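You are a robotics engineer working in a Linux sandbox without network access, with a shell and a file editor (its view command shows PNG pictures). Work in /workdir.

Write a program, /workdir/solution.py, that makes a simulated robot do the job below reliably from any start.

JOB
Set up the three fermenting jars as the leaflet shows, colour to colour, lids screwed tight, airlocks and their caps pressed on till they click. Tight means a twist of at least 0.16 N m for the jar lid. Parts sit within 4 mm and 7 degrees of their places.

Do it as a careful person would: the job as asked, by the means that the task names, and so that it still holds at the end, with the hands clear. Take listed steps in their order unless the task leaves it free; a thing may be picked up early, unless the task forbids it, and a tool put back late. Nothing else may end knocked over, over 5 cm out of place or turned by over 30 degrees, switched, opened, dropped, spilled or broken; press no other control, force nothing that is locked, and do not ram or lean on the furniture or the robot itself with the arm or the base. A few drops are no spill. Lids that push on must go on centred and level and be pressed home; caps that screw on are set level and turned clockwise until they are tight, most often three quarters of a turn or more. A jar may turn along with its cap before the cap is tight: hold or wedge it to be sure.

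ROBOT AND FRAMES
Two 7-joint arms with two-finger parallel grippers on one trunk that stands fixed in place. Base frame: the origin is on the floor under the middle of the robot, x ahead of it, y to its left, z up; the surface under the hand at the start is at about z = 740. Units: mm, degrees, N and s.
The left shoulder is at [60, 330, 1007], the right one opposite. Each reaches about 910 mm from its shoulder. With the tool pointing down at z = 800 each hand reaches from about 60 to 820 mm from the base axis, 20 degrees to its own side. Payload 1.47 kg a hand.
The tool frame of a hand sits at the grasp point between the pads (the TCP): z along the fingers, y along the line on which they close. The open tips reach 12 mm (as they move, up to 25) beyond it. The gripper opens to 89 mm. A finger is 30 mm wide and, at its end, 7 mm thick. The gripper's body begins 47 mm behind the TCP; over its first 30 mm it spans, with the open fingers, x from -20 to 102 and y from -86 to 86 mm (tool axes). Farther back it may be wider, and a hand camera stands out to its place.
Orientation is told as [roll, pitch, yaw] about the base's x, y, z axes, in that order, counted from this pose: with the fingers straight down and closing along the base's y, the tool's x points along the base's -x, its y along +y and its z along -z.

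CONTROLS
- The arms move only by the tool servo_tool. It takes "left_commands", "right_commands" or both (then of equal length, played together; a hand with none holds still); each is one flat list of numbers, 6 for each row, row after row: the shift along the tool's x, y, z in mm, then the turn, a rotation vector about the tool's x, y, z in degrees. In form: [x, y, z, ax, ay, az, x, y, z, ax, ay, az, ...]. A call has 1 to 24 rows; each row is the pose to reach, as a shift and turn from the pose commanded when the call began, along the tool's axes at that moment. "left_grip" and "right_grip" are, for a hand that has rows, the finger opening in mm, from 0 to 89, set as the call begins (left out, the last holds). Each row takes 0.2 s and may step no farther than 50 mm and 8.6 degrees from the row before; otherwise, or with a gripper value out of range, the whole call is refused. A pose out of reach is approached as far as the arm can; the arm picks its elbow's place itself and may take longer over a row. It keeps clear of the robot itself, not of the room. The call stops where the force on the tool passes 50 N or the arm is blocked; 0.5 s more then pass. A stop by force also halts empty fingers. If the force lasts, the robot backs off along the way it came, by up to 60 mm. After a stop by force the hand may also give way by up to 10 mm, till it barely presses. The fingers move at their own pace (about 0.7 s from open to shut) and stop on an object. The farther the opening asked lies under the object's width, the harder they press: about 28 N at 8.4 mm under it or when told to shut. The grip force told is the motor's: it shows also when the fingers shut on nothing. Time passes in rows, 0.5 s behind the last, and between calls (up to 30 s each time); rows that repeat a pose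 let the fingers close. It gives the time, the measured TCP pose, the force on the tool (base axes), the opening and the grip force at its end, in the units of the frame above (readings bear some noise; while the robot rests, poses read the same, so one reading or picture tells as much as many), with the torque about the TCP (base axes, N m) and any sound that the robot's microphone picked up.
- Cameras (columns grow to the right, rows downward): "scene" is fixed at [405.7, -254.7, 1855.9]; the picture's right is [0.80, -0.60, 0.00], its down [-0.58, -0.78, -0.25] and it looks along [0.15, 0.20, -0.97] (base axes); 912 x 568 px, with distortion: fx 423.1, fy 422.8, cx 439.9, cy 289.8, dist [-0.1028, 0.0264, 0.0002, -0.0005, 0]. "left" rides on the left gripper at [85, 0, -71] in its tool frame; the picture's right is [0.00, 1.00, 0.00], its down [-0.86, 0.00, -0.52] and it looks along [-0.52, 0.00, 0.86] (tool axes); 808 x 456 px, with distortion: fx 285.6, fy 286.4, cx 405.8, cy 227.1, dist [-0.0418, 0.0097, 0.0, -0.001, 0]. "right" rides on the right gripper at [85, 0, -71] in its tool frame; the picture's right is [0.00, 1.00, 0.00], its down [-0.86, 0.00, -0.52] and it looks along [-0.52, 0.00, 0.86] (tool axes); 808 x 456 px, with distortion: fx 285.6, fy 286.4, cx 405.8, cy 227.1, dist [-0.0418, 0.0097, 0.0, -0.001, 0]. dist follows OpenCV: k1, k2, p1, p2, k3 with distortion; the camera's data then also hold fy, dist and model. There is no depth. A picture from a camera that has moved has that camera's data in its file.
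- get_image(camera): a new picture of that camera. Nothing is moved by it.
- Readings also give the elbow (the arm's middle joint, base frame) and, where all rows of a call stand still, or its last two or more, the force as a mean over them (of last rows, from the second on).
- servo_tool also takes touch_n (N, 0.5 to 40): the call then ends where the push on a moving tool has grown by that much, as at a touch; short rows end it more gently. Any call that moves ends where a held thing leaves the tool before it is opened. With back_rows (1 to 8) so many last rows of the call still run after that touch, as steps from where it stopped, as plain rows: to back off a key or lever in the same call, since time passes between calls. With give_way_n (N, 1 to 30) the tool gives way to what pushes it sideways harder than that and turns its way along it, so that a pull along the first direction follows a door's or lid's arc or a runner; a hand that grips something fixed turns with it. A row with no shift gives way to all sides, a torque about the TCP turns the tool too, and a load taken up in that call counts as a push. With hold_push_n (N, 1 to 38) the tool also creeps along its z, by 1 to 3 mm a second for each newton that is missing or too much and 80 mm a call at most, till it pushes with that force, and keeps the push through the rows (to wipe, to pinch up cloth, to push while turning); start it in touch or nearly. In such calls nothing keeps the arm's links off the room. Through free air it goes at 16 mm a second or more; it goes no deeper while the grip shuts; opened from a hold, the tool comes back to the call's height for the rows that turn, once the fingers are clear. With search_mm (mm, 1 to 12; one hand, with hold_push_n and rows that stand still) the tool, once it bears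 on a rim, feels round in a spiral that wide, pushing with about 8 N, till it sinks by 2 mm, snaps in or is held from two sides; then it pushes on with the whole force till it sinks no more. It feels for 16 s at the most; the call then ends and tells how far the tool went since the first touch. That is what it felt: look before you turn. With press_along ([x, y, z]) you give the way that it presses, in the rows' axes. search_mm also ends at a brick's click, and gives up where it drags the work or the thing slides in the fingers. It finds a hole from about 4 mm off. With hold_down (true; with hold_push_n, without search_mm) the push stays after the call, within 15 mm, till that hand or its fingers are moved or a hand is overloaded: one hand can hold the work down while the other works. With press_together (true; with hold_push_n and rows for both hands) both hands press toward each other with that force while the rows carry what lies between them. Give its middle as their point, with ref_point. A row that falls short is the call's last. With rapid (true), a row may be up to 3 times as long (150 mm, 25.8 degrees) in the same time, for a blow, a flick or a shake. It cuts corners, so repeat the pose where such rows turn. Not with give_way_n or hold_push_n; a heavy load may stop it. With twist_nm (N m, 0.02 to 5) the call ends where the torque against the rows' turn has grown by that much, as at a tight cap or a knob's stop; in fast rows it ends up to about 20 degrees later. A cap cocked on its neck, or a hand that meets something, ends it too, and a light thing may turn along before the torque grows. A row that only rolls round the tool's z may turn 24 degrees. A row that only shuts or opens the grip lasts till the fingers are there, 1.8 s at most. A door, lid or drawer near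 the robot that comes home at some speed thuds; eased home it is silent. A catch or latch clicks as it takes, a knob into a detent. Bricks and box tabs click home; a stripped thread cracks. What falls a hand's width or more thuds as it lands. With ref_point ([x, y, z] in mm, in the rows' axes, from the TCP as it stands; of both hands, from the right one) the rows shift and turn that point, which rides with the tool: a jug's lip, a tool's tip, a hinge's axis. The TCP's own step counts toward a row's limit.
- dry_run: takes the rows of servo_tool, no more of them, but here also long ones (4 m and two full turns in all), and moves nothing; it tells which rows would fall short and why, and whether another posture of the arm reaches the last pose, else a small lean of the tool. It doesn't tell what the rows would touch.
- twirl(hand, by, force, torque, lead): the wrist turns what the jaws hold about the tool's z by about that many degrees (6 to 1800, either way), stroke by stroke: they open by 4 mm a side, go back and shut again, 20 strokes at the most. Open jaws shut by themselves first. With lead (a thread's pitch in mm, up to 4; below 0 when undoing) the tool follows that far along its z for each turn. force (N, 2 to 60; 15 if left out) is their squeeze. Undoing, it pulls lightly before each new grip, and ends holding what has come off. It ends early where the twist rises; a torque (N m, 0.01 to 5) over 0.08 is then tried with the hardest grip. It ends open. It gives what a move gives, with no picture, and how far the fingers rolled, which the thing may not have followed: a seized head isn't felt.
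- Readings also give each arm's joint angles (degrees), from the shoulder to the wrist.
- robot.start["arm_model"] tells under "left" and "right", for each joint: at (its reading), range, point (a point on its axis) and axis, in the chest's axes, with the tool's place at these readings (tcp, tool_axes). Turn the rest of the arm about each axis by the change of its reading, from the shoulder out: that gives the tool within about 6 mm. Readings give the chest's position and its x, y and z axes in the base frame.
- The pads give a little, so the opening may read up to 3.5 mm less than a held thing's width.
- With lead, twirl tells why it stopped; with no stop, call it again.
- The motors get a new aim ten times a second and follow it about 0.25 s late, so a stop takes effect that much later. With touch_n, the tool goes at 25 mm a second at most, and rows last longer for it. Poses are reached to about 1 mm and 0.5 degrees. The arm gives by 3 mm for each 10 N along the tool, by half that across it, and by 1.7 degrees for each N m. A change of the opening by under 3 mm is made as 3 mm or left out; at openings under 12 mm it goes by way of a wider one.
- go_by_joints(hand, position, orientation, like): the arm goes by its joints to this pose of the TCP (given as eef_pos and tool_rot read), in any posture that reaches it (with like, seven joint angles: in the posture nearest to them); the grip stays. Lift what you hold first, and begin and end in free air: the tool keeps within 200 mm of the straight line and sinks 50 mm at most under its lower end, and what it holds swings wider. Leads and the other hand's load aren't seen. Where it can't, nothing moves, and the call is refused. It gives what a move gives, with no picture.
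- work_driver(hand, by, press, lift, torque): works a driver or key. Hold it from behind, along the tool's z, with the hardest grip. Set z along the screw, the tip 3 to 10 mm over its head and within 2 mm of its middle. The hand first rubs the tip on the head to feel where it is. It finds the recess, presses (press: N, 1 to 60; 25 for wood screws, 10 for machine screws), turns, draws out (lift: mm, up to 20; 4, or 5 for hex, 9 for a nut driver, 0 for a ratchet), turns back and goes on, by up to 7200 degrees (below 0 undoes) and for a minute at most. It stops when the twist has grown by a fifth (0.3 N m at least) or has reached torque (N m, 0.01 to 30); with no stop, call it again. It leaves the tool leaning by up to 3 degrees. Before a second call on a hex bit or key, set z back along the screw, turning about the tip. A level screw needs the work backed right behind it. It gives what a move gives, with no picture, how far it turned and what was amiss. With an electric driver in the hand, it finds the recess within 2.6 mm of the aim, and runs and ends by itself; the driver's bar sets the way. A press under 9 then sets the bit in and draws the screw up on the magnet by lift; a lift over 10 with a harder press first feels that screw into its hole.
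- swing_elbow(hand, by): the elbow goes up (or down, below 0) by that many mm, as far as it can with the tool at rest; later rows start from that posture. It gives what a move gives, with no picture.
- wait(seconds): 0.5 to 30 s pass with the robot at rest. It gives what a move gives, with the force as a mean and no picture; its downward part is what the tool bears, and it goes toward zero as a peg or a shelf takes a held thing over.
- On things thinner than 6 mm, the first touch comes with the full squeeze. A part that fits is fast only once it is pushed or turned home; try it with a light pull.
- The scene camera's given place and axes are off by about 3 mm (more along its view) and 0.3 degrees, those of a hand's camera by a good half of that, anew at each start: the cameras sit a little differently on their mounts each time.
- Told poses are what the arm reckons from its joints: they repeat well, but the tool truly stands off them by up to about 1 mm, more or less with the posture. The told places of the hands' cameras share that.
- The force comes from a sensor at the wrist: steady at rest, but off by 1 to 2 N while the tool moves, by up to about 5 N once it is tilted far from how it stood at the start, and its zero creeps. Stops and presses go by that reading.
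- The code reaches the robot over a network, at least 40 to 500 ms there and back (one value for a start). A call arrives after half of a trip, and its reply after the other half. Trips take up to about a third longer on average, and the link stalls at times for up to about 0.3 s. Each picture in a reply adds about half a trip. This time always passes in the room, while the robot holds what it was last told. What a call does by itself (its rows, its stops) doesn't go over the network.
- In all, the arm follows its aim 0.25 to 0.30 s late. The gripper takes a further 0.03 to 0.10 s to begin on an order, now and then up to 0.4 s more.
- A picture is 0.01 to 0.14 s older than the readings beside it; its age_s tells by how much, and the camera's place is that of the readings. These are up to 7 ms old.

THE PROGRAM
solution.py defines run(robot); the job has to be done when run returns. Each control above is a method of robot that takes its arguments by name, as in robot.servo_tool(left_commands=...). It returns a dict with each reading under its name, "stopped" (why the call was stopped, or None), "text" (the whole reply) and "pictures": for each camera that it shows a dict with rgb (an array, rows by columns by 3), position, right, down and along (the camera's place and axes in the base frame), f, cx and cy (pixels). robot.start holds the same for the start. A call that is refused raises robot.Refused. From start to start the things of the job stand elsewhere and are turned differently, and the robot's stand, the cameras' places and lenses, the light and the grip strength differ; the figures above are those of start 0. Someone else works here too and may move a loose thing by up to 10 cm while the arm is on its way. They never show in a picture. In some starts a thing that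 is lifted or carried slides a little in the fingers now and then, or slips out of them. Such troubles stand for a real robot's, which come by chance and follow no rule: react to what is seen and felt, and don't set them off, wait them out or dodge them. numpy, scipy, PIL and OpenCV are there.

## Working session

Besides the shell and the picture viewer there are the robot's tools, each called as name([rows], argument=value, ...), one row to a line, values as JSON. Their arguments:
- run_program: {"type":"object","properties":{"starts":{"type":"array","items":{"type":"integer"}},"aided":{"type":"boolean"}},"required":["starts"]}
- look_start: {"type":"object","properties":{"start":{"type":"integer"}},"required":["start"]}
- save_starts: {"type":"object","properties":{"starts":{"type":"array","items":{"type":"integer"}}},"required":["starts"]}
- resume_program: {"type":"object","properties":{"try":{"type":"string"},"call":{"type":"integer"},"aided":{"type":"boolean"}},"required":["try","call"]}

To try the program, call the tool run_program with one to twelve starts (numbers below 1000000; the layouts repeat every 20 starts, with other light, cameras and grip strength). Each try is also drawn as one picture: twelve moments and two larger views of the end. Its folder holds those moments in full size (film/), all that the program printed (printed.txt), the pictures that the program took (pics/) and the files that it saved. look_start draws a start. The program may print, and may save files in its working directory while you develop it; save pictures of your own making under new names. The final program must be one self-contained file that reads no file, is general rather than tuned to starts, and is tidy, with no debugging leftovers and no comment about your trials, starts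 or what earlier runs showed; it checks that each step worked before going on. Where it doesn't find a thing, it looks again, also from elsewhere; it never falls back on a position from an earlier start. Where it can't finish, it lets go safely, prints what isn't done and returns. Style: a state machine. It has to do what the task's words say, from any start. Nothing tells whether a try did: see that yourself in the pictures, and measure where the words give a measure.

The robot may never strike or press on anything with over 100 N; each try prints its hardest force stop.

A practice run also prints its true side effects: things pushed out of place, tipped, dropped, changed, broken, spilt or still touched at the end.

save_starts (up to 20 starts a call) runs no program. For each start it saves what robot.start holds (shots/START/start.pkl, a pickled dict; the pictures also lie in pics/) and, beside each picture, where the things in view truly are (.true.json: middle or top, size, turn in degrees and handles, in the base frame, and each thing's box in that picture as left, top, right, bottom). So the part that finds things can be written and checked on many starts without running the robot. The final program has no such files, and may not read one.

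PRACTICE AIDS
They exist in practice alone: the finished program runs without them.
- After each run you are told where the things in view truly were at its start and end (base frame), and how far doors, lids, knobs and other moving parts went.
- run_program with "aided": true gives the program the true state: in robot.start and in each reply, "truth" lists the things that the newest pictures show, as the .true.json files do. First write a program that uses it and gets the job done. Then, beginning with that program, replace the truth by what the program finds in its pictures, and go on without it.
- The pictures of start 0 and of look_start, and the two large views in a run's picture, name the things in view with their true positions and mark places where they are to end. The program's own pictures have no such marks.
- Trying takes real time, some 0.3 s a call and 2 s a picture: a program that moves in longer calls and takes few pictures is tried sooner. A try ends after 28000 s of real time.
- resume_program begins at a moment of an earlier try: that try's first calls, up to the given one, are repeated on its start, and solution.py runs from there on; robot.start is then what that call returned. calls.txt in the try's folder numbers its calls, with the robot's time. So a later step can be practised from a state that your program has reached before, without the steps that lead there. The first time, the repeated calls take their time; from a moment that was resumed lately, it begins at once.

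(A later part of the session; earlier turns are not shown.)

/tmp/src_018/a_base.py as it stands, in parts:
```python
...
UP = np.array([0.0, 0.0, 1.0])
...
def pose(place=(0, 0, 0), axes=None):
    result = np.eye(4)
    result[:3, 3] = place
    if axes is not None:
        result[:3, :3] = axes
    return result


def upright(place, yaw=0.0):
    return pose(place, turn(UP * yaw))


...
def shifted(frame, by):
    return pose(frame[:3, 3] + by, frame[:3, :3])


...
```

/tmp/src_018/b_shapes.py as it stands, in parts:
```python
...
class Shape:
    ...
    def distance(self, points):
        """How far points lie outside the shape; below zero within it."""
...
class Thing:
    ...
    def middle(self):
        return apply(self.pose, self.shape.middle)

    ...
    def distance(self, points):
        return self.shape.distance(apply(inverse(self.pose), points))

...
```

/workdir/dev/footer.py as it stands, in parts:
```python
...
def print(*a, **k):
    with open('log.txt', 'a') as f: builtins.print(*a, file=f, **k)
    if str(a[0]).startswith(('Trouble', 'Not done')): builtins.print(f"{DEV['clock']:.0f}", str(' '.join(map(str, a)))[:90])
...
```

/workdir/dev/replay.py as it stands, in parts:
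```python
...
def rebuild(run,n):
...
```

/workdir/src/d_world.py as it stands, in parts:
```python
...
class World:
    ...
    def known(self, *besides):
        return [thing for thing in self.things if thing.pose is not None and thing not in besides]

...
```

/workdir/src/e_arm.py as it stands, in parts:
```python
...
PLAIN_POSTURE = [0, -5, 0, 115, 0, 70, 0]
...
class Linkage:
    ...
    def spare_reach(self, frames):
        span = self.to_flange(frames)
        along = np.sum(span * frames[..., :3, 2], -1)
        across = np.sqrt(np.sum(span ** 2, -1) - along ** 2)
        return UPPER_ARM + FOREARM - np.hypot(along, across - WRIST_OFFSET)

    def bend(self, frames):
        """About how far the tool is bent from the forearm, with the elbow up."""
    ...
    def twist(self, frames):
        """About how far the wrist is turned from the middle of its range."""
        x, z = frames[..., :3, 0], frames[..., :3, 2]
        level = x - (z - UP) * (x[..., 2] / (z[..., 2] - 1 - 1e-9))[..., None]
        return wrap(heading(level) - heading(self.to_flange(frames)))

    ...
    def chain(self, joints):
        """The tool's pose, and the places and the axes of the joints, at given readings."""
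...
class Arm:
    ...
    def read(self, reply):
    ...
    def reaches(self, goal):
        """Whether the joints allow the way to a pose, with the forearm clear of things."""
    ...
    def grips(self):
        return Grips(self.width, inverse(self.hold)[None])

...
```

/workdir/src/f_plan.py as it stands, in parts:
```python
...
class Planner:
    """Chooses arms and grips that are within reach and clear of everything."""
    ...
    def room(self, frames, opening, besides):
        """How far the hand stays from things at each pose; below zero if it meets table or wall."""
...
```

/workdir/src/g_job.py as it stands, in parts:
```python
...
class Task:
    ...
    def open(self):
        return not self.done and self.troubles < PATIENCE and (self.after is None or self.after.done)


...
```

```bash
cd /workdir; cat src/f_plan*
```

```text
# ---------------------------------------------------------------- grips and plans

TILTS = (0, 15, -15, 30, -30, 45, -45, 55)
HOVER = 65.0
PLAY = 14.0
RELAY_COST = 3.0
DRAG = 26.0


def grips(width, height, tilts=TILTS, depth=0.0, aside=10.0):
    """Grips in which the axis meets the pads at a height, and at a depth from their tips.

    With no depth, that is the height of the fingers' lowest corner, and tilted fingers reach
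    aside of the axis.
    """
    poses = []
    for tilt in tilts:
        axes, off = turn((0, tilt, 0)) @ TOOL_DOWN, 0 if depth else aside * np.clip(tilt / 20, -1, 1)
        lift = 0 if depth else (15 - abs(off)) * abs(np.sin(np.radians(tilt)))
        poses.append(pose(UP * (height + lift) - axes @ (-off, 0, fingertip(width) - depth), axes))
    return Grips(width, np.array(poses))


def grips_all_round(width, height, depth=5.0, yaw=0):
    """Grips from every side, with the middle or a corner of the pads."""
    return Grips(width, np.array([upright(0, yaw) @ grip @ pose((aside, 0, 0))
                                  for grip in grips(width, height, range(-180, 180, 5), depth).poses
                                  for aside in (0, -7, 7, -11, 11)]))


@dataclass(frozen=True, eq=False)
class Fitting:
    """How a part is held and how it goes into its place. Heights count from that place."""

    grips: Grips
    rescues: list           # the grips that pick it up after a fall, or out of a corner
    entry: float            # where it begins to go in
    seated: float           # below which it is in
    drop: float = 0.0       # where the fingers are about to meet the rim and let it slide down
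    touch: float = 5.0      # the force that tells that it is down
    push: bool = False      # whether it may be pressed home while it is held
    screws: bool = False
    top: float = 0.0        # where fingers press on it, if it has to click

    @property
    def fastens(self):
        return self.screws or self.top > 0


JAR_FITTING = Fitting(grips(55.4, 48, depth=12), [grips_all_round(55.4, 36, 14)],
                      entry=18, seated=6, touch=6)
WEIGHT_FITTING = Fitting(grips(13.8, 15.5), [grips_all_round(36, 5.5)],
                         entry=28.5, seated=19, drop=14.5, touch=4)
LID_FITTING = Fitting(grips(52, 2.5), [grips_all_round(52, 7)], entry=12.5, seated=9, screws=True)
LID_SCREWING = [grips(52, 2.5, tilts, aside=0) for tilts in ([0], [2, -2], [4, -4])]
CUP_FITTING = Fitting(grips(33.6, 49, (-45, -60, -35, -90, -105, 90, 105, 120, 135), depth=6),
                      [grips_all_round(33.6, height, 6) for height in (49, 33, 65)],
                      entry=9.5, seated=4.5, push=True, top=71.8)
BELL_FITTING = Fitting(grips(18.8, 22), [grips_all_round(18.8, height, 4) for height in (23, 8)],
                       entry=38.5, seated=23.5, drop=18, touch=4)
CAP_FITTING = Fitting(grips(39.4, 2.5), [grips_all_round(39.4, 3, 4)],
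                      entry=9, seated=5.5, touch=12, top=11.5)
SLATE_FITTING = Fitting(grips(5.8, 47, depth=10),
                        [grips_all_round(5.8, 43, 12), grips_all_round(45.6, 29, 4, yaw=90)],
                        entry=18, seated=9)
TAMPER_FITTING = Fitting(grips(24, 107, depth=10), [grips_all_round(18, 62, 7)], entry=18, seated=8)


def nearest_stance(shape, frame, near):
    """A frame, turned about its z to lie nearest to another while the shape looks the same."""
    axes = (inverse(frame) @ near)[:3, :3]
    yaw = heading((turn(swing(axes[:, 2], UP)) @ axes)[:, 0])
    return frame @ upright(0, round(yaw / shape.period) * shape.period if shape.period else yaw)


# Tool poses (grips x turns of the part), and what each would cost each arm.
Options = namedtuple("Options", "grips frames costs")
# An arm, its grip and the tool's poses. With a spot, that is where the part is set down.
Choice = namedtuple("Choice", "cost arm width grip frames spot", defaults=[None])


class Planner:
    """Chooses arms and grips that are within reach and clear of everything."""

    def __init__(self, world, arms):
        self.world, self.arms = world, arms

    def room(self, frames, opening, besides):
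        """How far the hand stays from things at each pose; below zero if it meets table or wall."""
        (_, back), (right, left) = self.world.table
        room = np.full(len(frames), -1.0)
        for first in range(0, len(frames), 64):
            points = placed(frames[first:first + 64], hand_points(round(opening)))
            inside = np.flatnonzero((points[..., 2].min(1) > TABLE + 1.5) & (points[..., 0].max(1) < back)
                                    & (points[..., 1].min(1) > right - 60) & (points[..., 1].max(1) < left + 60))
            if len(inside):
                room[first + inside] = self.world.clearance(points[inside], *besides)
        return room

    def options(self, part, frame, grips, play=PLAY, above=40, besides=()):
        """The ways to hold a part at a frame, with the hand free to open and to rise from there."""
        turns = np.array([upright(0, yaw) for yaw in range(0, 360, part.shape.period or 15)])
        frames = (frame @ turns)[None] @ grips.poses[:, None]
        raised = upright(UP * above) @ frames
        lean = angle_between(frames[..., :3, 2], -UP)
        costs = []
        for arm in self.arms:
            spare = np.minimum(arm.linkage.spare_reach(frames), arm.linkage.spare_reach(raised))
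            twist = np.abs(arm.linkage.twist(frames))
            across = -np.minimum(arm.sign * frames[..., 1, 3],
                                 arm.sign * (frames[..., 1, 3] - FLANGE * frames[..., 1, 2]))
            able = ((spare > REACH_MARGIN) & (twist < 152) & (across < 310) & (lean < 62)
                    & (np.abs(frames[..., 2, 1]) < 0.3))
            cost = ((lean / 38) ** 2 + 4 * frames[..., 2, 1] ** 2 + 0.4 * (twist / 150) ** 4
                    + 0.7 * np.exp(-spare.clip(0) / 15) + across.clip(0) / 400
                    + 2.5 * np.exp((LEAST_BEND - arm.linkage.bend(frames)) / 7))
            costs.append(np.where(able, cost, np.inf))
        costs = np.array(costs)
        able = np.isfinite(costs).any(0)
        if able.any():
            room = self.room(frames[able], grips.width + play, (part, *besides))
            costs[:, able] += np.where(room > 2.5, 3 * np.exp(-room / 5), np.inf)
        return Options(grips, frames, costs)

    def leaving(self, task, part, grips):
        fitting = task.fitting
        return self.options(part, shifted(task.goal, UP * fitting.drop), grips, 8,
                            fitting.entry - fitting.drop + 12, [task.support])

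    @staticmethod
    def least_costs(*ends):
        return sum(end.costs.min(2) for end in ends)

    def choose(self, *ends, only=None, rather=None):
        """The cheapest arm and grip that serve all ends and that the joints allow."""
        for _ in range(40):
            totals = self.least_costs(*ends)
            totals[[only not in (None, arm) for arm in self.arms]] = np.inf
            totals[[rather is arm for arm in self.arms]] -= 0.4
            side, grip = np.unravel_index(totals.argmin(), totals.shape)
            if np.isinf(totals[side, grip]):
                break
            arm, turns = self.arms[side], [end.costs[side, grip].argmin() for end in ends]
            frames = [end.frames[grip, index] for end, index in zip(ends, turns)]
            for end, index, frame in zip(ends, turns, frames):
                if not arm.reaches(frame):
                    end.costs[side, grip, index] = np.inf
                    break
            else:
                width, poses = ends[0].grips
                return Choice(totals[side, grip], arm, width, poses[grip], frames)
        return None

    def spots(self, part, rest, count=8):
        """Poses of a resting part in easy reach, with bare table around them, and near the stand."""
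        places = table_grid((400, 661), (-400, 401), 20).reshape(-1, 3)
        free = np.min([thing.distance(places + 8 * UP) for thing in self.world.known(part)], 0)
        free -= part.shape.size
        appeal = np.where(free > 12, free.clip(0, 90) - 0.1 * norm(places - self.world.stand.middle), -np.inf)
        for _ in range(count):
            if appeal.max() > -np.inf:
                place = places[appeal.argmax()]
                appeal[norm(places - place) < 100] = -np.inf
                yield from (upright(place, yaw) @ rest for yaw in resting_turns(part.shape, rest, 22))

    def set_downs(self, part, rest, grips, *ends, only=None):
        """The ways to leave a part on a free spot."""
        for spot in self.spots(part, rest):
            choice = self.choose(*ends, self.options(part, spot, grips, 9, 30), only=only)
            if choice:
                yield choice._replace(spot=choice.frames[-1] @ inverse(choice.grip))

    def resting_place(self, arm):
        """A pose on a free spot in which an arm can leave its load, as laid out if possible."""
        part = arm.load
        for rest in (*part.shape.landings, part.shape.resting(part.pose[:3, :3])):
            for choice in self.set_downs(part, rest, arm.grips, only=arm):
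                return choice.spot
        raise Trouble(f"there is no room to leave the {part.name}")

    def rescues(self, part, frame, fitting, rests):
        """The ways to bring a fallen part from a frame to one of some rests."""
        for rest, grips in itertools.product(rests, fitting.rescues):
            usable = np.isfinite(self.options(part, frame, grips).costs).any((0, 2))
            if usable.any():
                grips = grips._replace(poses=grips.poses[usable])
                yield from self.set_downs(part, rest, grips, self.options(part, frame, grips))

    def right(self, part, fitting):
        """A move that sets a fallen part up, or tips it that way, or lays it where that can be done."""
        shape = part.shape
        better = [rest for rest in shape.landings + shape.falls if shape.tipped(rest) < part.tipped - 44]
        shifts = self.rescues(part, part.pose, fitting, [shape.resting(part.pose[:3, :3])])
        shifts = (shift for shift in shifts if any(self.rescues(part, shift.spot, fitting, better)))
        return next(itertools.chain(self.rescues(part, part.pose, fitting, better), shifts), None)

    def plan(self, task, part):
        """The first move on a part's way to its place."""
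        if part.fallen:
            return self.right(part, task.fitting)
        grips = task.fitting.grips
        start, end = self.options(part, part.pose, grips), self.leaving(task, part, grips)
        best = self.choose(start, end)
        limit = (best.cost if best else np.inf) - RELAY_COST
        if self.least_costs(start).min() + self.least_costs(end).min() < limit:
            stops = [self.options(part, spot, grips) for spot in self.spots(part, part.shape.rest)]
            costs = [self.least_costs(start, stop).min() + self.least_costs(stop, end).min()
                     for stop in stops]
            for index in np.argsort(costs)[:8]:
                first = self.choose(start, stops[index]) if costs[index] < limit else None
                second = first and self.choose(stops[index], end)
                if second and first.cost + second.cost < limit:
                    limit = first.cost + second.cost
                    best = first._replace(cost=limit + RELAY_COST,
                                          spot=first.frames[1] @ inverse(first.grip))
        if best is None and np.isfinite(end.costs).any():
            return next(self.rescues(part, part.pose, task.fitting, [part.shape.rest]), None)
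        return best

    def blocker(self, task, part):
        """The loose part that leaves no way for another, at its pick or at its place."""
        ends = np.array([part.middle, task.goal[:3, 3]])
        near = sorted(self.world.loose(part), key=lambda other: other.distance(ends).min())[:3]
        poses, found = [other.pose for other in near], None
        for other in near:
            other.pose = None
            if self.plan(task, part):
                found = other
                break
        for other, frame in zip(near, poses):
            other.pose = frame
        return found

    def set_aside(self, part, fitting):
        if part.fallen:
            return self.right(part, fitting)
        start = self.options(part, part.pose, fitting.grips)
        return next(self.set_downs(part, part.shape.rest, fitting.grips, start), None)

    def drag(self, part):
        """Fingertips on top of a part, and the shift that draws it farthest from other things."""
        points = apply(part.pose, part.shape.points)
        top = points[points[:, 2] > points[:, 2].max() - 1.5]
        top = np.r_[top[:, :2].mean(0), top[:, 2].max()]
        shifts = np.array(dots(DRAG, 0, 24))
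        room = self.world.clearance(points + shifts[:, None], part)
        room += self.world.clearance(points + shifts[:, None] / 3, part)
        room -= 0.1 * norm(top + shifts - self.world.stand.middle)
        shift, tips = shifts[room.argmax()], grips(2, 0, TILTS[:7], aside=15)
        frame = upright(top - 0.2 * shift, heading(shift))
        start, end = (self.options(part, shifted(frame, by), tips, 0, 20) for by in (0, shift))
        return self.choose(start._replace(costs=start.costs + end.costs)), shift
```

```bash
cd /workdir; cat src/g_job*; cat dev/footer.py; cat dev/replay.py; cat dev/vis.py; cat build.sh
```

```text
# ---------------------------------------------------------------- the job

SURVEY = ((680, 380, 90), (620, 100, 90), (600, 70, 270), (680, 390, 270), (450, 290, 180))
TIGHT = 0.24
LEAST_TURN = 180.0
PRESSES = 3
PATIENCE = 10


@dataclass(eq=False)
class Task:
    """One of some like parts is to go to a place on a support, after an earlier task."""

    parts: list
    support: Thing
    offset: tuple
    fitting: Fitting
    after: "Task" = None
    part: Thing = None
    placed: bool = False
    done: bool = False
    turned: float = 0.0
    vain_presses: int = 0
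    misses: int = 0
    doubts: int = 0
    searches: int = 0
    troubles: int = 0

    @property
    def goal(self):
        return self.support.pose @ pose(self.offset)

    @property
    def open(self):
        return not self.done and self.troubles < PATIENCE and (self.after is None or self.after.done)


def leaflet_steps(world):
    """The tasks, step by step as the leaflet orders them."""
    columns = []
    for colour, jar, lid, cup, cap in zip(COLOURS, world.jars, world.lids, world.cups, world.caps):
        column = [Task([jar], world.stand, (POCKETS[colour], 0, 12), JAR_FITTING),
                  Task(world.weights, jar, (0, 0, 47.5), WEIGHT_FITTING),
                  Task([lid], jar, (0, 0, 64), LID_FITTING),
                  Task([cup], lid, (0, 0, 13.2), CUP_FITTING),
                  Task(world.bells, cup, (0, 0, 33.5), BELL_FITTING),
                  Task([cap], cup, (0, 0, 63), CAP_FITTING)]
        for earlier, later in zip(column, column[1:]):
            later.after = earlier
        columns.append(column)
    return [*zip(*columns), [Task([world.slate], world.stand, (SLOT, 0, 12), SLATE_FITTING)],
            [Task([world.tamper], world.stand, (HOLE, 0, 12), TAMPER_FITTING)]]


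class Job:
    """The state machine. Each state does one thing, checks it and returns the next state."""

    def __init__(self, robot):
        self.robot, self.world = robot, World()
        self.arms = [Arm(robot, side, self.world) for side in ("left", "right")]
        self.planner = Planner(self.world, self.arms)
        self.steps = leaflet_steps(self.world)
        self.tasks = list(itertools.chain(*self.steps))
        self.arm, self.task = self.arms[0], None
        self.choice = self.spot = self.last_seen = None
        self.righting = self.suspect = self.reviewed = self.inspected = False
        self.surveys = 0

    def run(self):
        state = self.survey
        while state:
            try:
                state = state()
            except (Trouble, self.robot.Refused) as trouble:
                print("Trouble:", trouble)
                state = self.after_trouble(state)

    def after_trouble(self, state):
        if state == self.finish:
            return self.report
        if self.task is None:
            return self.survey if self.surveys < 4 else self.finish
        self.task.troubles += 1
        return self.recover if self.task.troubles < PATIENCE + 3 else self.finish

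    def use(self, arm):
        """Gives an arm the table to itself."""
        for other in self.arms:
            if other is not arm:
                other.park()
        if arm.crooked and not arm.load:
            arm.straighten()
        self.arm = arm
        return arm

    def scan(self):
        """Pictures of the whole table, from other places each time."""
        shift, shots = 45 * towards(140 * self.surveys) * (self.surveys > 0) + (0, -30, 0), []
        self.surveys += 1
        for arm in self.arms:
            self.use(arm).set_grip(89)
            shots += [arm.view(shift * (0.5, 1, 0) + (x, y * arm.sign, 1000), yaw * arm.sign)
                      for x, y, yaw in SURVEY]
        return shots

    def find_stand(self, support):
        """Measures the stand and a part on it anew, from three sides."""
        shots = self.arm.views_around(self.world.stand.middle, 240)
        self.world.follow(self.world.stand, shots)
        self.world.locate(support, shots)

    def locate(self, support, shot):
        if not self.world.locate(support, [shot]) and self.task.doubts < 2:
            self.task.doubts += 1
            self.find_stand(support)
            raise Trouble("the stand is not where it was")

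    def adopt(self, choice, part):
        self.choice, self.spot, self.task.part = choice, choice.spot, part
        self.righting, self.suspect, self.reviewed = part.fallen, False, False

    def note_placed(self, frame):
        task = self.task
        task.part.pose, task.placed, task.turned = frame, True, 0.0
        self.world.on_stand.append(task.part)

    def lose(self, part):
        self.last_seen, part.pose = part.middle, None

    def refute(self, part):
        part.refuted.append(part.pose)
        self.lose(part)

    # States that find things.

    def survey(self):
        world = self.world
        for arm in self.arms:
            arm.straighten()
        shots = self.scan()
        world.table = Chart(shots, world.table, []).table_area()
        world.seek_all(shots)
        if world.stand.pose is None:
            raise Trouble("the stand is not to be seen")
        for arm in self.arms[::-1]:
            shots += self.use(arm).views_around(world.stand.middle, 160)
            world.calibrate([shot for shot in shots if shot.camera is arm.camera])
        world.seek_all(shots)
        for part in world.known(world.leaflet, world.stand):
            others = world.known(part)
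            snap(part, best_shots(shots, part.shape, part.pose, others, 2), others)
        return self.choose

    def search(self):
        """Looks for a missing part near its last place, all over the table, and where it belongs."""
        world, task, place, self.last_seen = self.world, self.task, self.last_seen, None
        if place is not None:
            arm = min(self.arms, key=lambda arm: norm(place - arm.linkage.shoulder))
            self.use(arm).set_grip(89)
            shots, area = arm.views_around(place, 220), square(place, 300)
        elif task.searches < 2:
            task.searches += 1
            shots, area = self.scan(), None
        elif task.searches == 2 and task.part and task.part.pose is None:
            task.searches += 1
            self.note_placed(task.goal)
            return self.verify
        else:
            task.troubles = PATIENCE
            return self.choose
        world.review(shots, area)
        self.reviewed = True
        return self.choose

    # States that bring a part to its place.

    def choose(self):
        """Takes up the next task. Within a step the far pockets come first."""
        if self.last_seen is not None:
            return self.search
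        for step in self.steps:
            tasks = [task for task in step if task.open]
            if tasks:
                self.task = min(tasks, key=lambda task: (task.troubles // 4, -task.goal[0, 3]))
                return self.verify if self.task.placed else self.plan
        return self.finish if self.inspected else self.inspect

    def plan(self):
        task, world = self.task, self.world
        parts = [part for part in task.parts if part.pose is not None and part not in world.on_stand]
        if not parts:
            return self.search
        task.searches = 0
        self.use(self.arm)
        plans = [(self.planner.plan(task, part), part) for part in parts]
        plans = [plan for plan in plans if plan[0]]
        if not plans:
            task.part = parts[task.troubles % len(parts)]
            if self.reviewed:
                return self.make_way
            self.lose(task.part)
            return self.choose
        self.adopt(*min(plans, key=lambda plan: plan[0].cost + 10 * plan[1].fallen))
        return self.approach

    def make_way(self):
        """Sets aside a loose part that keeps the hands from the task."""
        task, self.reviewed = self.task, False
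        other = self.planner.blocker(task, task.part)
        fitting = next((errand.fitting for errand in self.tasks if other in errand.parts), None)
        choice = other and self.planner.set_aside(other, fitting)
        if choice:
            task.troubles += 1
            self.task = Task([other], self.world.stand, (0, 0, 0), fitting, done=True)
            self.adopt(choice, other)
            return self.approach
        if np.isinf(self.planner.leaving(task, task.part, task.fitting.grips).costs).all():
            raise Trouble(f"no hand gets at the place for the {task.part.name}")
        return self.drag

    def drag(self):
        """Draws a part that no grip can take away from what is next to it."""
        part = self.task.part
        choice, shift = self.planner.drag(part)
        if choice is None:
            raise Trouble(f"no hand gets at the {part.name}")
        arm, frame = self.use(choice.arm), choice.frames[0]
        arm.go(shifted(frame, UP * 20), choice.width)
        self.lose(part)
        if arm.lower(shifted(frame, -6 * UP), 3, step=2):
            arm.drag(shift)
        arm.rise(HOVER)
        self.task.troubles += 1
        return self.choose

    def approach(self):
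        """Hovers over the part and looks whether it, and what lies around it, has been moved."""
        part, choice = self.task.part, self.choice
        arm, planned = self.use(choice.arm), choice.frames[0]
        arm.go(shifted(planned, UP * HOVER), choice.width + PLAY)
        shot = arm.look()
        if not self.world.follow(part, [shot]):
            self.refute(part)
            raise Trouble(f"the {part.name} is gone")
        self.world.refresh(shot, part)
        snap(part, [shot], self.world.known(part))
        frame = nearest_stance(part.shape, part.pose, planned @ inverse(choice.grip)) @ choice.grip
        if (norm(step_between(planned, frame)) > 9
                or self.planner.room([frame], choice.width + PLAY, [part])[0] < 1):
            raise Trouble(f"the {part.name}, or something beside it, has been moved")
        choice.frames[0] = frame
        return self.grasp

    def grasp(self):
        arm, part, frame = self.arm, self.task.part, self.choice.frames[0]
        arm.step_to(shifted(frame, UP * 40))
        if arm.lower(frame, 5):
            if arm.at[2, 3] > frame[2, 3] + 2:
                self.refute(part)
                raise Trouble(f"something is in the way of taking the {part.name}")
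            arm.rise(2)
        arm.take(part, self.choice.grip, self.choice.width)
        if arm.opening > arm.width + 1.5 and self.task.troubles < 3:
            arm.let_go()
            raise Trouble(f"the {part.name} sat askew in the fingers")
        return self.carry if self.spot is None else self.set_down

    def set_down(self):
        """Leaves the part on a free spot, from where a better grip can take it."""
        arm, part = self.arm, self.arm.load
        if self.spot is None:
            self.spot = self.planner.resting_place(arm)
        arm.go(shifted(self.spot @ inverse(arm.hold), UP * 22))
        shot = arm.look()
        slide = arm.check_load(shot)
        self.world.refresh(shot, part)
        if slide > 6 and self.task.open:
            self.spot = None
            raise Trouble(f"the {part.name} has slid in the fingers")
        frame = nearest_stance(part.shape, self.spot, part.pose) @ inverse(arm.hold)
        arm.step_to(shifted(frame, UP * 10))
        arm.lower(shifted(frame, -6 * UP), 4, step=2)
        arm.let_go()
        part.pose, self.spot = frame @ arm.hold, None
        if self.suspect:
            self.refute(part)
        elif part.tipped > 10 or self.righting:
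            part.refuted = [turned_about(part.pose, part.middle, 180)] if part.fallen else []
            self.task.troubles += 1
            self.lose(part)
        arm.rise(HOVER)
        return self.choose

    def carry(self):
        arm, task, fitting = self.arm, self.task, self.task.fitting
        choice = self.planner.choose(self.planner.leaving(task, task.part, arm.grips), only=arm)
        if choice is None or arm.width != fitting.grips.width:
            task.troubles += 1
            return self.set_down
        arm.go(shifted(choice.frames[0], UP * (fitting.entry - fitting.drop + 12)))
        return self.seat

    def seat(self):
        """Sees how part and place lie to each other, and lowers the part in by touch."""
        arm, task, part, fitting = self.arm, self.task, self.task.part, self.task.fitting
        shot = arm.look()
        if arm.check_load(shot) > 8:
            raise Trouble(f"the {part.name} has slid in the fingers")
        self.locate(task.support, shot)
        aside = 0.75 * np.sqrt(task.misses) * towards(137.5 * task.misses)
        frame = shifted(nearest_stance(part.shape, task.goal, part.pose), aside) @ inverse(arm.hold)
        arm.step_to(shifted(frame, UP * (fitting.entry + 5)))
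        arm.clicked = False
        touched = arm.lower(shifted(frame, UP * (fitting.drop or -4 - fitting.touch)), fitting.touch, step=2)
        if part.pose[2, 3] > task.goal[2, 3] + fitting.seated or not (touched or fitting.drop):
            task.misses += 1
            arm.rise(task.goal[2, 3] + fitting.entry + 12 - part.pose[2, 3])
            if task.misses % 4:
                return self.seat
            self.suspect = task.misses % 8 == 0
            self.find_stand(task.support)
            raise Trouble(f"the {part.name} does not go in")
        if fitting.push:
            arm.press()
        elif fitting.drop and touched:
            arm.rise(1.5)
        return self.release

    def release(self):
        arm, task, part = self.arm, self.task, self.task.part
        arm.let_go()
        height = part.pose[2, 3] - task.goal[2, 3] if task.fitting.screws else 0
        self.note_placed(nearest_stance(part.shape, task.goal, part.pose) @ pose(UP * height))
        task.done = arm.clicked and task.fitting.top > 0
        arm.rise(HOVER)
        if task.done:
            return self.choose
        return self.fasten if task.fitting.fastens else self.verify

    # States that make a part fast and check it.

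    def fasten(self):
        return self.screw if self.task.fitting.screws else self.press

    def hover_over_part(self, ways, play):
        """Brings a hand over a part on the stand. Gives the pose at which it meets the part."""
        part, planner = self.task.part, self.planner
        choices = (planner.choose(planner.options(part, part.pose, way, play, 12), rather=self.arm)
                   for way in ways)
        choice = next(filter(None, choices), None)
        if choice is None:
            raise Trouble(f"no hand gets at the {part.name}")
        arm = self.use(choice.arm)
        arm.go(shifted(choice.frames[0], UP * 45), choice.width + play)
        self.locate(part, arm.look())
        return nearest_stance(part.shape, part.pose, choice.frames[0] @ inverse(choice.grip)) @ choice.grip

    def screw(self):
        """Turns the lid till it is tight; one that is tight too soon is undone again."""
< truncated lines 362-365 >
...shifted(frame, UP * 20))
        if arm.lower(frame, 5) and arm.at[2, 3] > frame[2, 3] + 2:
            raise Trouble(f"something is in the way of turning the {lid.name}")
        turned, tight = arm.twirl(720, TIGHT)
        task.turned += turned
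        if tight and task.turned < LEAST_TURN:
            arm.twirl(-task.turned - 45, 2 * TIGHT)
            arm.set_grip(task.fitting.grips.width + 9)
            task.turned = 0.0
            raise Trouble(f"the {lid.name} jammed early")
        if not tight:
            raise Trouble(f"the {lid.name} is not tight yet")
        lid.pose[2, 3], task.done = task.goal[2, 3], True
        arm.rise(HOVER)
        return self.choose

    def press(self):
        """Feels whether the part sits level, and presses it home with the fingertips."""
        task, part = self.task, self.task.part
        opening = 24 if task.fitting.push else 16
        frame = self.hover_over_part([grips(opening, task.fitting.top, TILTS[:5], aside=15)], 0)
        arm = self.arm
        arm.step_to(shifted(frame, UP * 13))
        arm.clicked = False
        touched = arm.lower(shifted(frame, -6 * UP), 5, step=2)
        proud = arm.at[2, 3] - frame[2, 3]
        if not arm.clicked and (proud > 5 or not touched):
            arm.rise(40)
            part.pose = shifted(part.pose, UP * max(proud / 2, 0))
            return self.take_back
        arm.press()
        task.vain_presses += not arm.clicked
        task.done = arm.clicked or task.vain_presses == PRESSES
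        arm.rise(40)
        if not arm.clicked:
            raise Trouble(f"the {part.name} did not click")
        return self.choose

    def verify(self):
        """Looks whether the part sits in its place; if it seems not to, also from other sides."""
        arm, task, part, world = self.arm, self.task, self.task.part, self.world
        above = part.middle + UP * (part.shape.middle[2] + 70)
        around = [task.support] if task.fitting.drop else []
        if not (world.sits(part, [arm.view(above)], *around)
                or world.sits(part, arm.views_around(above, above[2] - TABLE), *around)):
            return self.take_back
        if task.fitting.fastens:
            return self.fasten
        task.done = True
        return self.choose

    def take_back(self):
        """Counts a part as loose again, so that it is picked or sought anew."""
        task, part = self.task, self.task.part
        self.world.on_stand.remove(part)
        task.placed = False
        if not self.world.measure(part, [self.arm.look()], FREE):
            self.lose(part)
        raise Trouble(f"the {part.name} does not sit in its place")

    def inspect(self):
        """Looks over the stand once more, and takes up again what is not done or no longer sits."""
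        self.inspected = True
        shots = self.arm.views_around(self.world.stand.middle, 260)
        for task in self.tasks:
            if task.done and task.part in (self.world.slate, self.world.tamper):
                task.done = self.world.sits(task.part, shots)
            task.troubles, task.searches = min(task.troubles, PATIENCE // 2), 0
        return self.choose

    # States that end a trouble, or the job.

    def recover(self):
        arm = self.arm
        arm.back_off()
        if arm.load and not arm.holds():
            self.lose(arm.load)
            arm.load = None
        if arm.load:
            if arm.crooked and self.task.troubles > 3:
                arm.straighten()
            return self.carry if self.task.open and self.spot is None and not self.suspect else self.set_down
        if arm.at[2, 3] < TABLE + 220:
            arm.rise(HOVER - 12)
        return self.choose

    def finish(self):
        arm = self.arm
        if arm.load:
            arm.lower(shifted(arm.at, UP * (TABLE - arm.at[2, 3])), 4)
            arm.let_go()
        for arm in (arm, *self.arms):
            arm.park()
        return self.report

    def report(self):
        for task in self.tasks:
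            if not task.done:
                print(f"Not done: the {task.parts[0].name} for the {task.support.name}.")
            elif task.vain_presses == PRESSES:
                print(f"Not done: the {task.part.name} is on, but was not heard to click.")


def run(robot):
    Job(robot).run()


# ---- development hooks
import pickle, time, traceback
np.set_printoptions(suppress=True, linewidth=200, precision=1)
import builtins
def print(*a, **k):
    with open('log.txt', 'a') as f: builtins.print(*a, file=f, **k)
    if str(a[0]).startswith(('Trouble', 'Not done')): builtins.print(f"{DEV['clock']:.0f}", str(' '.join(map(str, a)))[:90])
DEV = dict(job=None, n=0, clock=0, truth=None, state='', skip=SKIP_STEPS)
_read = Arm.read
def read(self, reply):
    _read(self, reply)
    DEV['clock'] = reply.get('clock', 0); DEV['reply'] = reply
    extra = [l[:150] for l in reply['text'].split('\n') if l.startswith(('heard', 'stopped', 'fingers', 'strokes', 'short', 'row', 'note')) and 'as much as was asked' not in l]
    if extra: print('      *', extra)
    return reply
Arm.read = read
def brief(a):
    yaw, lean = yaw_and_lean(a.at[:3, :3])
    return f"{a.side[0]} {a.at[:3,3]} yaw {yaw:.0f} lean {norm(lean):.0f} o {a.opening} j {np.round(a.joints).astype(int).tolist()}"
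_look = Arm.look
def look(self):
    shot = _look(self); job = DEV['job']; w = job.world; DEV['n'] += 1
    p = dict(shot.picture); p['rgb'] = cv2.imencode('.png', p['rgb'])[1]
    task = job.task
    pickle.dump(dict(pic=p, side=self.side, at=self.at, joints=self.joints, opening=self.opening, error=self.camera.error, colours=self.camera.table_colours[:], state=DEV['state'],
                     poses=[None if t.pose is None else t.pose.copy() for t in w.things], on_stand=[w.things.index(t) for t in w.on_stand], table=w.table,
                     part=w.things.index(task.part) if task and task.part else None, support=w.things.index(task.support) if task and task.support in w.things else None,
                     hold=self.hold if self.load else None, truth=DEV['truth']), open(f"x{DEV['n']:03d}_{DEV['state']}.pkl", 'wb'))
    return shot
Arm.look = look
def off_truth(t):
    T = DEV['truth']
    if not T or t.pose is None: return ''
    T = [q for q in T if t.name.split()[-1].replace('airlock', 'cup') in q['name'].split()[-1]] or T
    near = min(T, key=lambda q: norm(t.middle - q['centre']))
    if norm(np.array(near['centre']) - t.middle) > 40: return ''
    return f" true-est {np.array(near['centre']) - t.middle}" + (f" tilt {near.get('tilt')}" if near.get('tilt') else '')
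_lower = Arm.lower
def lower(self, goal, force, step=4.0):
    before = self.at[:3, 3] - goal[:3, 3]
    r = _lower(self, goal, force, step); task = DEV['job'].task
    h = f"part-goal {self.load.pose[:3,3] - task.goal[:3,3]}" if self.load else ''
    print(f"      lower {force:.0f} from {before} to {self.at[:3,3] - goal[:3,3]} touch {r} {h} F {self.force} M {DEV['reply'][self.side + '_moment']} o {self.opening}")
    return r
Arm.lower = lower
_check = Arm.check_load
def check_load(self, shot):
    before = self.hold; r = _check(self, shot)
    d = np.r_[apply(self.hold, self.load.shape.middle) - apply(before, self.load.shape.middle), turn_vector(self.hold[:3, :3] @ before[:3, :3].T)]
    print(f"      x{DEV['n']} in hand {self.load.name} {d} score {edge_scores([shot], self.load.shape, self.load.pose, self.world.known(self.load))[0]:.2f}{off_truth(self.load)}"); return r
Arm.check_load = check_load
_measure = World.measure
def measure(self, thing, shots, *a, **k):
    before = thing.pose; r = _measure(self, thing, shots, *a, **k); task = DEV['job'].task
    if not r or thing is not self.stand and task and thing in (task.part, task.support) or norm(thing.middle - apply(before, thing.shape.middle)) > 1.2:
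        print(f"      x{DEV['n']} measure {thing.name} {r} {thing.score:.2f} moved {apply(thing.pose, thing.shape.middle) - apply(before, thing.shape.middle)} {turn_vector(thing.pose[:3,:3] @ before[:3,:3].T)}{off_truth(thing)}")
    return r
World.measure = measure
_snap = snap
def snap(thing, shots, others):
    before = thing.pose; _snap(thing, shots, others); d = apply(thing.pose, thing.shape.middle) - apply(before, thing.shape.middle)
    if norm(d) > 0.8: print(f"      snap {thing.name} {d}{off_truth(thing)}")
_sits = World.sits
def sits(self, part, *a):
    r = _sits(self, part, *a); print(f"      x{DEV['n']} sits {part.name} {r} {part.score:.2f}{off_truth(part)}"); return r
World.sits = sits
_seek = World.seek
def seek(self, things, *a, **k):
    todo = [t for t in things if t.pose is None]; _seek(self, things, *a, **k)
    if todo: print('      seek', '; '.join(f"{t.name} " + ('-' if t.pose is None else f"{t.middle[:2].round()} {t.score:.2f}" + (f" TIPPED {t.tipped:.0f}" if t.fallen else '') + (off_truth(t) if DEV['state'] == 'search' else '')) for t in todo))
World.seek = seek
_straighten = Arm.straighten
def straighten(self):
    j = self.joints; _straighten(self); print('      straighten', j.round(), '->', brief(self))
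Arm.straighten = straighten
_raise = Arm.raise_elbow
def raise_elbow(self):
    j = self.joints; _raise(self)
    if j is not self.joints: print('      elbow', j.round(), '->', self.joints.round())
Arm.raise_elbow = raise_elbow
def logged(name):
    old = getattr(Job, name)
    def state(self):
        DEV['job'], DEV['state'] = self, name
        if 'get' not in DEV:
            DEV['get'] = self.robot.get_image
            def get_image(**k):
                r = DEV['get'](**k); DEV['truth'] = r.get('truth'); return r
            self.robot.get_image = get_image
        r = old(self); task = self.task
        if name == 'finish': import resource; print('MB', resource.getrusage(resource.RUSAGE_SELF).ru_maxrss // 1000, 'cpu', time.process_time())
        if name == 'survey':
            print('table', self.world.table.ravel(), 'cameras', [np.round(a.camera.error, 2).tolist() for a in self.arms], 'missing', [t.name for t in self.world.missing()])
            for step in DEV['skip']:
                for t in self.steps[step]: t.done, t.part = True, t.parts[0]; self.inspected = True
        if name in ('plan', 'make_way') and r == self.approach:
            c = self.choice
            print(f"== {DEV['clock']:.0f} cpu {time.process_time():.0f} {task.part.name} at {task.part.middle} -> {task.support.name}: {c.arm.side} w {c.width} cost {c.cost:.1f} leans {[round(angle_between(f[:3,2], -UP)) for f in c.frames]} psi {[round(c.arm.linkage.twist(f)) for f in c.frames]}" + ('' if self.spot is None else f" VIA {self.spot[:3,3]}"))
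        elif name not in ('choose', 'fasten', 'plan', 'release'):
            print(f"   {DEV['clock']:.0f} {name} {brief(self.arm)}")
        return r
    setattr(Job, name, state)
for name in 'survey search choose plan make_way take_back drag approach grasp set_down carry seat release fasten screw press verify inspect recover finish'.split():
    logged(name)
exec(open('/workdir/dev/vis.py').read())
for f in ('e_arm','f_plan','g_job'): exec(compile(open(f'/workdir/src/{f}.py').read(),f,'exec'))
class R: pass
def rebuild(run,n):
    s=int(run.split('start')[1]); r=R(); r.start=pickle.load(open(f'/workdir/shots/{s%20}/start.pkl','rb'))
    shot,w,d=load_x(f'/workdir/runs/{run}/x{n:03d}')
    arms=[Arm(r,'left',w),Arm(r,'right',w)]; arm=arms[d['side']=='right']
    arm.at=arm.aim=d['at']; arm.opening=d['opening']
    if 'joints' in d: arm.joints=d['joints']
    if d['hold'] is not None: arm.load,arm.hold=d['part'],d['hold']
    return shot,w,d,arms,arm
import sys,glob,pickle,json,time
sys.path.insert(0,'/workdir/dev')
for f in sorted(glob.glob('/workdir/src/[a-d]_*.py')): exec(compile(open(f).read(),f,'exec'))
from PIL import Image
np.set_printoptions(suppress=True,linewidth=170,precision=2)
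def truth(s):
    seen={}
    for c in ('scene','left','right'):
        for t in json.load(open(f'/workdir/shots/{s%20}/pics/000_{c}.true.json'))['things']: seen[(t['name'],tuple(t['centre']))]=t
    return list(seen.values())
def draw(shot,things,s=1,box=None,others=None):
    im=shot.picture['rgb'].copy()
    im[~shot.clear]=im[~shot.clear]//2+np.uint8([60,0,0])
    x0,y0,x1,y1=box or (0,0,808,456)
    im=cv2.resize(im[y0:y1,x0:x1],None,fx=s,fy=s,interpolation=cv2.INTER_CUBIC)
    for t in things:
        L=outline(shot,t.shape,t.pose,[o for o in (others or things) if o is not t])
        for p in L.pixels: cv2.circle(im,tuple((((p-(x0,y0)+0.5)*s-0.5)*16).round().astype(int)),12,(0,255,255),-1,cv2.LINE_AA,4)
    return im
def crop(shot,t,others,s=4,r=None):
    c=shot.project(t.middle); r=r or int(t.shape.size*286/norm(t.middle-shot.place)*1.3+4)
    x0,y0=int(max(0,c[0]-r)),int(max(0,c[1]-r))
    return draw(shot,[t],s,(x0,y0,min(808,x0+2*r),min(456,y0+2*r)),others)
def grid(ims,cols,out='/tmp/s.png'):
    h=max(i.shape[0] for i in ims); w=max(i.shape[1] for i in ims)
    W=np.zeros((h*((len(ims)+cols-1)//cols),w*cols,3),np.uint8)
    for k,i in enumerate(ims): W[k//cols*h:k//cols*h+i.shape[0],k%cols*w:k%cols*w+i.shape[1]]=i
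    Image.fromarray(W).save(out)
def load_survey(s):
    d=pickle.load(open(sorted(glob.glob(f'/workdir/runs/01[01]_start{s}/shots.pkl'))[-1],'rb'))
    cams={'left':Camera(),'right':Camera()}
    return [Shot(q['pic'],cams[q['side']],q['opening']) for q in d['shots'] if q['tag']!='start'],cams
def report(w,s):
    T=truth(s); out=[]
    for t in w.things:
        if t.pose is None: out.append(f'!!{t.name} MISSING'); continue
        c=t.middle; near=min(T,key=lambda q:norm(c[:2]-q['centre'][:2])); d=norm(c[:2]-near['centre'][:2])
        out.append(f"{t.name}:{getattr(t,'score',0):.2f}"+(f"/{d:.1f}" if d<25 else f"@{c[0]:.0f},{c[1]:.0f}"))
    for q in T:
        if min(norm(t.middle[:2]-q['centre'][:2]) for t in w.known())>4: out.append(f"!!unmatched {q['name']} {q['centre']}")
    print(s,' '.join(out))
def load_x(path):
    if not path.endswith('.pkl'): path=glob.glob(path+'*.pkl')[0]
    d=pickle.load(open(path,'rb'))
    p=dict(d['pic']); p['rgb']=cv2.imdecode(p['rgb'],1)
    cam=Camera(); cam.error=d['error']; cam.table_colours=list(d['colours'])
    shot=Shot(p,cam,d['opening'])
    w=World(); w.table=d['table']
    for t,f in zip(w.things,d['poses']): t.pose=f
    w.on_stand=[w.things[i] for i in d['on_stand']]
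    d['part']=None if d['part'] is None else w.things[d['part']]
    d['support']=None if d['support'] is None else w.things[d['support']]
    return shot,w,d
def zoom(shot,things,point,r=80,s=3,others=None):
    c=shot.project(np.asarray(point,float)).astype(int)
    x0,y0=int(np.clip(c[0]-r,0,808-2*r)),int(np.clip(c[1]-r,0,456-2*r))
    return draw(shot,things,s,(x0,y0,x0+2*r,y0+2*r),others)
#!/bin/bash
# build.sh [dev [skip steps]]
cd /workdir
cat src/[a-g]_*.py > solution.py
if [ "$1" = dev ]; then echo -e "\n\nSKIP_STEPS = [$2]" >> solution.py; cat dev/footer.py >> solution.py; fi
python3 -m py_compile solution.py && python3 -m pyflakes solution.py 2>/dev/null; wc -l solution.py
```

```bash
cd /workdir; sed -n 356,368p src/g_job.py; ls runs | tail -12; grep -n "Trouble\|Not done\|seek" runs/019_start38/log.txt | cut -c1-170 | head -50; cat dev/plan_test.py; cat dev/sub.py
```

```text
        arm.go(shifted(choice.frames[0], UP * 45), choice.width + play)
        self.locate(part, arm.look())
        return nearest_stance(part.shape, part.pose, choice.frames[0] @ inverse(choice.grip)) @ choice.grip

    def screw(self):
        """Turns the lid till it is tight; one that is tight too soon is undone again."""
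        task, lid = self.task, self.task.part
        frame = self.hover_over_part(LID_SCREWING, 9)
        arm = self.arm
        arm.step_to(shifted(frame, UP * 20))
        if arm.lower(frame, 5) and arm.at[2, 3] > frame[2, 3] + 2:
            raise Trouble(f"something is in the way of turning the {lid.name}")
        turned, tight = arm.twirl(720, TIGHT)
018_start18
018_start19
018_start22
018_start6
019_start20
019_start31
019_start33
019_start34
019_start35
019_start36
019_start38
019_start39
5:      seek stand [570.  67.] 0.73
6:      seek rack [ 726. -254.] 0.60; cabbage jar [639. 348.] 0.42; beetroot jar [708. 478.] 0.44; carrot jar -; weight [687. 265.] 0.62; weight [916. 400.] 0.55; weight 
7:      seek carrot jar [780.  91.] 0.42; orange airlock [ 454. -148.] 0.34
76:Trouble: the fingers missed the weight
80:      seek weight [937. 302.] 0.47
81:Trouble: the weight, or something beside it, has been moved
83:      seek weight [938. 303.] 0.68
86:Trouble: no hand gets at the weight
88:      seek weight [938. 303.] 0.67
91:Trouble: no hand gets at the weight
93:      seek weight [937. 303.] 0.67
96:Trouble: no hand gets at the weight
98:      seek weight [937. 303.] 0.68
101:Trouble: no hand gets at the weight
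103:      seek weight [937. 303.] 0.69
106:Trouble: no hand gets at the weight
108:      seek weight [937. 303.] 0.68
111:Trouble: no hand gets at the weight
113:      seek weight [937. 303.] 0.67
116:Trouble: no hand gets at the weight
118:      seek weight [938. 303.] 0.68
121:Trouble: no hand gets at the weight
257:      seek weight [937. 303.] 0.69
260:Trouble: no hand gets at the weight
262:      seek weight [938. 303.] 0.66
265:Trouble: no hand gets at the weight
267:      seek weight [938. 303.] 0.67
270:Trouble: no hand gets at the weight
272:      seek weight [937. 303.] 0.66
275:Trouble: no hand gets at the weight
277:      seek weight [937. 303.] 0.68
280:Trouble: no hand gets at the weight
284:Not done: the weight for the carrot jar.
285:Not done: the orange lid for the carrot jar.
286:Not done: the orange airlock for the orange lid.
287:Not done: the bell for the orange airlock.
288:Not done: the orange cap for the orange airlock.
exec(open('/workdir/dev/replay.py').read())
def build(s):
    r=R(); r.start=pickle.load(open(f'/workdir/shots/{s}/start.pkl','rb')); w=World()
    for t,p in zip(w.things,pickle.load(open(f'/workdir/dev/worlds/w{s}.pkl','rb'))[0]): t.pose=p
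    w.table=np.array([(226,1062),(-760,520.)])
    arms=[Arm(r,'left',w),Arm(r,'right',w)]
    for a in arms:
        a.joints=np.array(PLAIN_POSTURE,float); a.at=a.aim=a.linkage.chain(a.joints)[0]
    return w,arms
def test(s):
    w,arms=build(s); pl=Planner(w,arms); out=[]
    for step in leaflet_steps(w):
      for task in sorted(step,key=lambda t:-t.goal[0,3]):
        part=[p for p in task.parts if p not in w.on_stand][0]
        if part.pose is None: out.append('?'+part.name)
        for k in range(3 if part.pose is not None else 0):
            t0=time.time(); c=pl.plan(task,part)
            if c is None:
                b=pl.blocker(task,part); out.append(f'!!NONE {part.name} {part.middle.round()} blocker {b and b.name}')
                if b is None: break
                b.pose=pl.set_aside(b,next(t.fitting for st in leaflet_steps(w) for t in st if b in t.parts)).spot; continue
            if c.cost>2 or c.spot is not None: out.append(f"{part.name.split()[-1][:4]}{'>' if c.spot is not None else ''}:{c.arm.side[0]}{angle_between(c.frames[1][:3,2],-UP):.0f}/{c.cost:.1f}"+(f"({time.time()-t0:.0f}s)" if time.time()-t0>4 else ''))
            if c.spot is None: break
            part.pose=c.spot
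        part.pose=task.goal; w.on_stand.append(part)
        if task.fitting.screws:
            k=[pl.choose(pl.options(part,part.pose,way,9,12)) is not None for way in LID_SCREWING]
            if not k[0]: out.append(f'SCREW{k}')
    print(s,' '.join(out),flush=True)
def fallen(s):
    rng=np.random.default_rng(s); out=[]
    w,arms=build(s); pl=Planner(w,arms)
    for step in leaflet_steps(w):
        for task in step[1:]+step[:1]:
            part=[p for p in task.parts if p not in w.on_stand][0]
            if task is step[0] and part.pose is not None:
                home=part.pose
                for fall in part.shape.falls:
                    part.pose=None
                    while True:
                        f=upright((rng.uniform(400,800),rng.uniform(-450,400),TABLE),rng.uniform(0,360))@fall
                        if min(o.distance(apply(f,part.shape.points)).min() for o in w.known())>25: break
                    part.pose=f; txt=f"{part.name.split()[-1]}{part.tipped:.0f}"
                    for k in range(3):
                        t0=time.time(); c=pl.plan(task,part)
                        if c is None: txt+=f'!!NONE {part.middle.round()}'; break
                        part.pose=c.spot; txt+=f">{part.tipped:.0f}[{angle_between(c.frames[0][:3,2],-UP):.0f},{angle_between(c.frames[1][:3,2],-UP):.0f};{time.time()-t0:.0f}s]"
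                        if part.tipped<60: break
                    out.append(txt)
            part.pose=task.goal; w.on_stand.append(part)
    print(s,' '.join(out),flush=True)
if __name__=='__main__':
    for s in map(int,sys.argv[2:]): globals()[sys.argv[1]](s)
def sub(path, pairs):
    path='/workdir/src/'+path; s=open(path).read()
    for a,b in pairs:
        assert s.count(a)==1,(path,a,s.count(a))
        s=s.replace(a,b)
    open(path,'w').write(s)
def between(path, start, end, text):
    path='/workdir/src/'+path; s=open(path).read(); assert s.count(start)==1,(start,s.count(start))
    i=s.index(start); j=s.index(end,i+len(start)) if end else len(s)
    open(path,'w').write(s[:i]+text+s[j:])
```

```bash
cd /workdir; export OMP_NUM_THREADS=1; sed -n 66,86p runs/019_start38/log.txt | cut -c1-200; cat > /tmp/t38.py <<'E'
exec(open('/workdir/dev/replay.py').read())
shot,w,d,arms,arm=rebuild('019_start38',34)
for a in arms:
    a.joints=np.array(PLAIN_POSTURE,float); a.at=a.aim=a.linkage.chain(a.joints)[0]
print(arms[0].linkage.limits)
pl=Planner(w,arms)
part=[p for p in w.weights if p.pose is not None and p.middle[0]>900]
part=part[0] if part else None
if part is None:
    part=[p for p in w.weights if p.pose is None][0]; part.pose=upright((937,303,740))
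print(part.middle, w.leaflet.middle, w.leaflet.pose[:3,3])
for t in w.known(part):
    if t.distance(part.middle[None])[0]<100: print(t.name,t.middle,t.distance(part.middle[None]))
G=grips(13.8,15.5,(30,45,55,60,65,70))
fr=(part.pose@np.array([upright(0,y) for y in range(0,360,15)]))[None]@G.poses[:,None]
a=arms[0]
for g,t in enumerate((30,45,55,60,65,70)):
    sp=a.linkage.spare_reach(fr[g]); k=sp.argmax(); f=fr[g,k]
    print(t,'spare',sp[k].round(),'raised',a.linkage.spare_reach(shifted(f,UP*40)).round(),'twist',a.linkage.twist(f).round(),'bend',a.linkage.bend(f).round(),'room',pl.room([f],27.8,[part]),'reaches',a.reaches(f))
G=grips(13.8,15.5,(-30,-45,-55,-60,-65,-70))
fr=(part.pose@np.array([upright(0,y) for y in range(0,360,15)]))[None]@G.poses[:,None]
for g,t in enumerate((30,45,55,60,65,70)):
    sp=a.linkage.spare_reach(fr[g]); k=sp.argmax(); f=fr[g,k]
    print(-t,'spare',sp[k].round(),'raised',a.linkage.spare_reach(shifted(f,UP*40)).round(),'twist',a.linkage.twist(f).round(),'bend',a.linkage.bend(f).round(),'room',pl.room([f],27.8,[part]),'reaches',a.reaches(f))
E
python3 /tmp/t38.py
```

```text
      x30 measure beetroot jar True 0.34 moved [-0.1 -0.4 -0.1] [ 0. -0. -1.]
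      lower 4 from [-0.2  0.2 19.3] to [ 0.2 -0.9 -1.2] touch False part-goal [ 0.3 -1.  13.3] F [-0.1  0.2  0. ] M [-0.02, -0.01, 0.02] o 14.0
   273 seat l [575.6  66.2 853.3] yaw 164 lean 0 o 14.0 j [46, 29, -22, 99, 13, 54, 3]
      x31 sits weight True 0.37
   278 verify l [575.3  67.1 895.8] yaw 164 lean 0 o 22.4 j [46, 26, -22, 96, 11, 60, 4]
== 278 cpu 31 weight at [914.3 399.5 752.6] -> carrot jar: left w 13.8 cost 3.6 leans [45, 45] psi [32, -74]
      x32 measure weight True 0.61 moved [-0.  -0.9  0. ] [ 0. -0.  0.]
   283 approach l [905.  393.5 847.7] yaw -150 lean 45 o 27.6 j [15, 74, -37, 47, 13, 27, 34]
      elbow [ 15.  74. -37.  47.  13.  27.  34.] -> [ 11.  72. -29.  47.  -0.  26.  40.]
      lower 5 from [-0.6  0.3 40.3] to [ 0.4 -0.2 -0.4] touch False  F [-0.4  0.2  0.2] M [0.0, 0.02, -0.01] o 27.6
Trouble: the fingers missed the weight
   295 recover l [905.  392.6 849.4] yaw -150 lean 45 o 23.2 j [11, 71, -29, 47, 0, 26, 41]
== 295 cpu 32 weight at [914.3 398.6 752.6] -> carrot jar: left w 13.8 cost 3.6 leans [45, 45] psi [32, -74]
      x33 measure weight False 0.01 moved [0. 0. 0.] [0. 0. 0.]
      seek weight [937. 302.] 0.47
Trouble: the weight, or something beside it, has been moved
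   301 recover l [905.9 393.4 913.6] yaw -150 lean 45 o 28.0 j [11, 66, -28, 46, 0, 32, 38]
      seek weight [938. 303.] 0.68
   319 search l [937.2 302.1 969.6] yaw -62 lean 50 o 88.8 j [10, 67, -21, 38, 29, 27, 109]
   319 make_way l [937.2 302.1 969.6] yaw -62 lean 50 o 88.8 j [10, 67, -21, 38, 29, 27, 109]
Trouble: no hand gets at the weight
[[-175. -116. -175.   -3. -175.  -95. -175.]
 [ 175.  118.  175.  181.  175.  178.  175.]]
[937.  303.  752.6] [913.49  30.98 871.9 ] [838.5  30.  742. ]
30 spare -38.0 raised -36.0 twist 2.0 bend 44.0 room [-6.05] reaches False
45 spare 2.0 raised 7.0 twist 2.0 bend 20.0 room [-5.78] reaches True
55 spare 15.0 raised 23.0 twist 2.0 bend -2.0 room [-3.31] reaches False
60 spare 17.0 raised 26.0 twist 2.0 bend -8.0 room [-3.36] reaches False
65 spare 18.0 raised 27.0 twist -18.0 bend -1.0 room [-0.46] reaches False
70 spare 19.0 raised 28.0 twist 23.0 bend 4.0 room [-11.69] reaches True
-30 spare -38.0 raised -36.0 twist -178.0 bend 44.0 room [-6.05] reaches False
-45 spare 2.0 raised 7.0 twist -178.0 bend 20.0 room [-5.78] reaches False
-55 spare 15.0 raised 23.0 twist -178.0 bend -2.0 room [-1.] reaches False
-60 spare 17.0 raised 26.0 twist -178.0 bend -8.0 room [-1.] reaches False
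-65 spare 18.0 raised 27.0 twist 162.0 bend -1.0 room [-1.] reaches False
-70 spare 19.0 raised 28.0 twist -157.0 bend 4.0 room [-1.] reaches True
```

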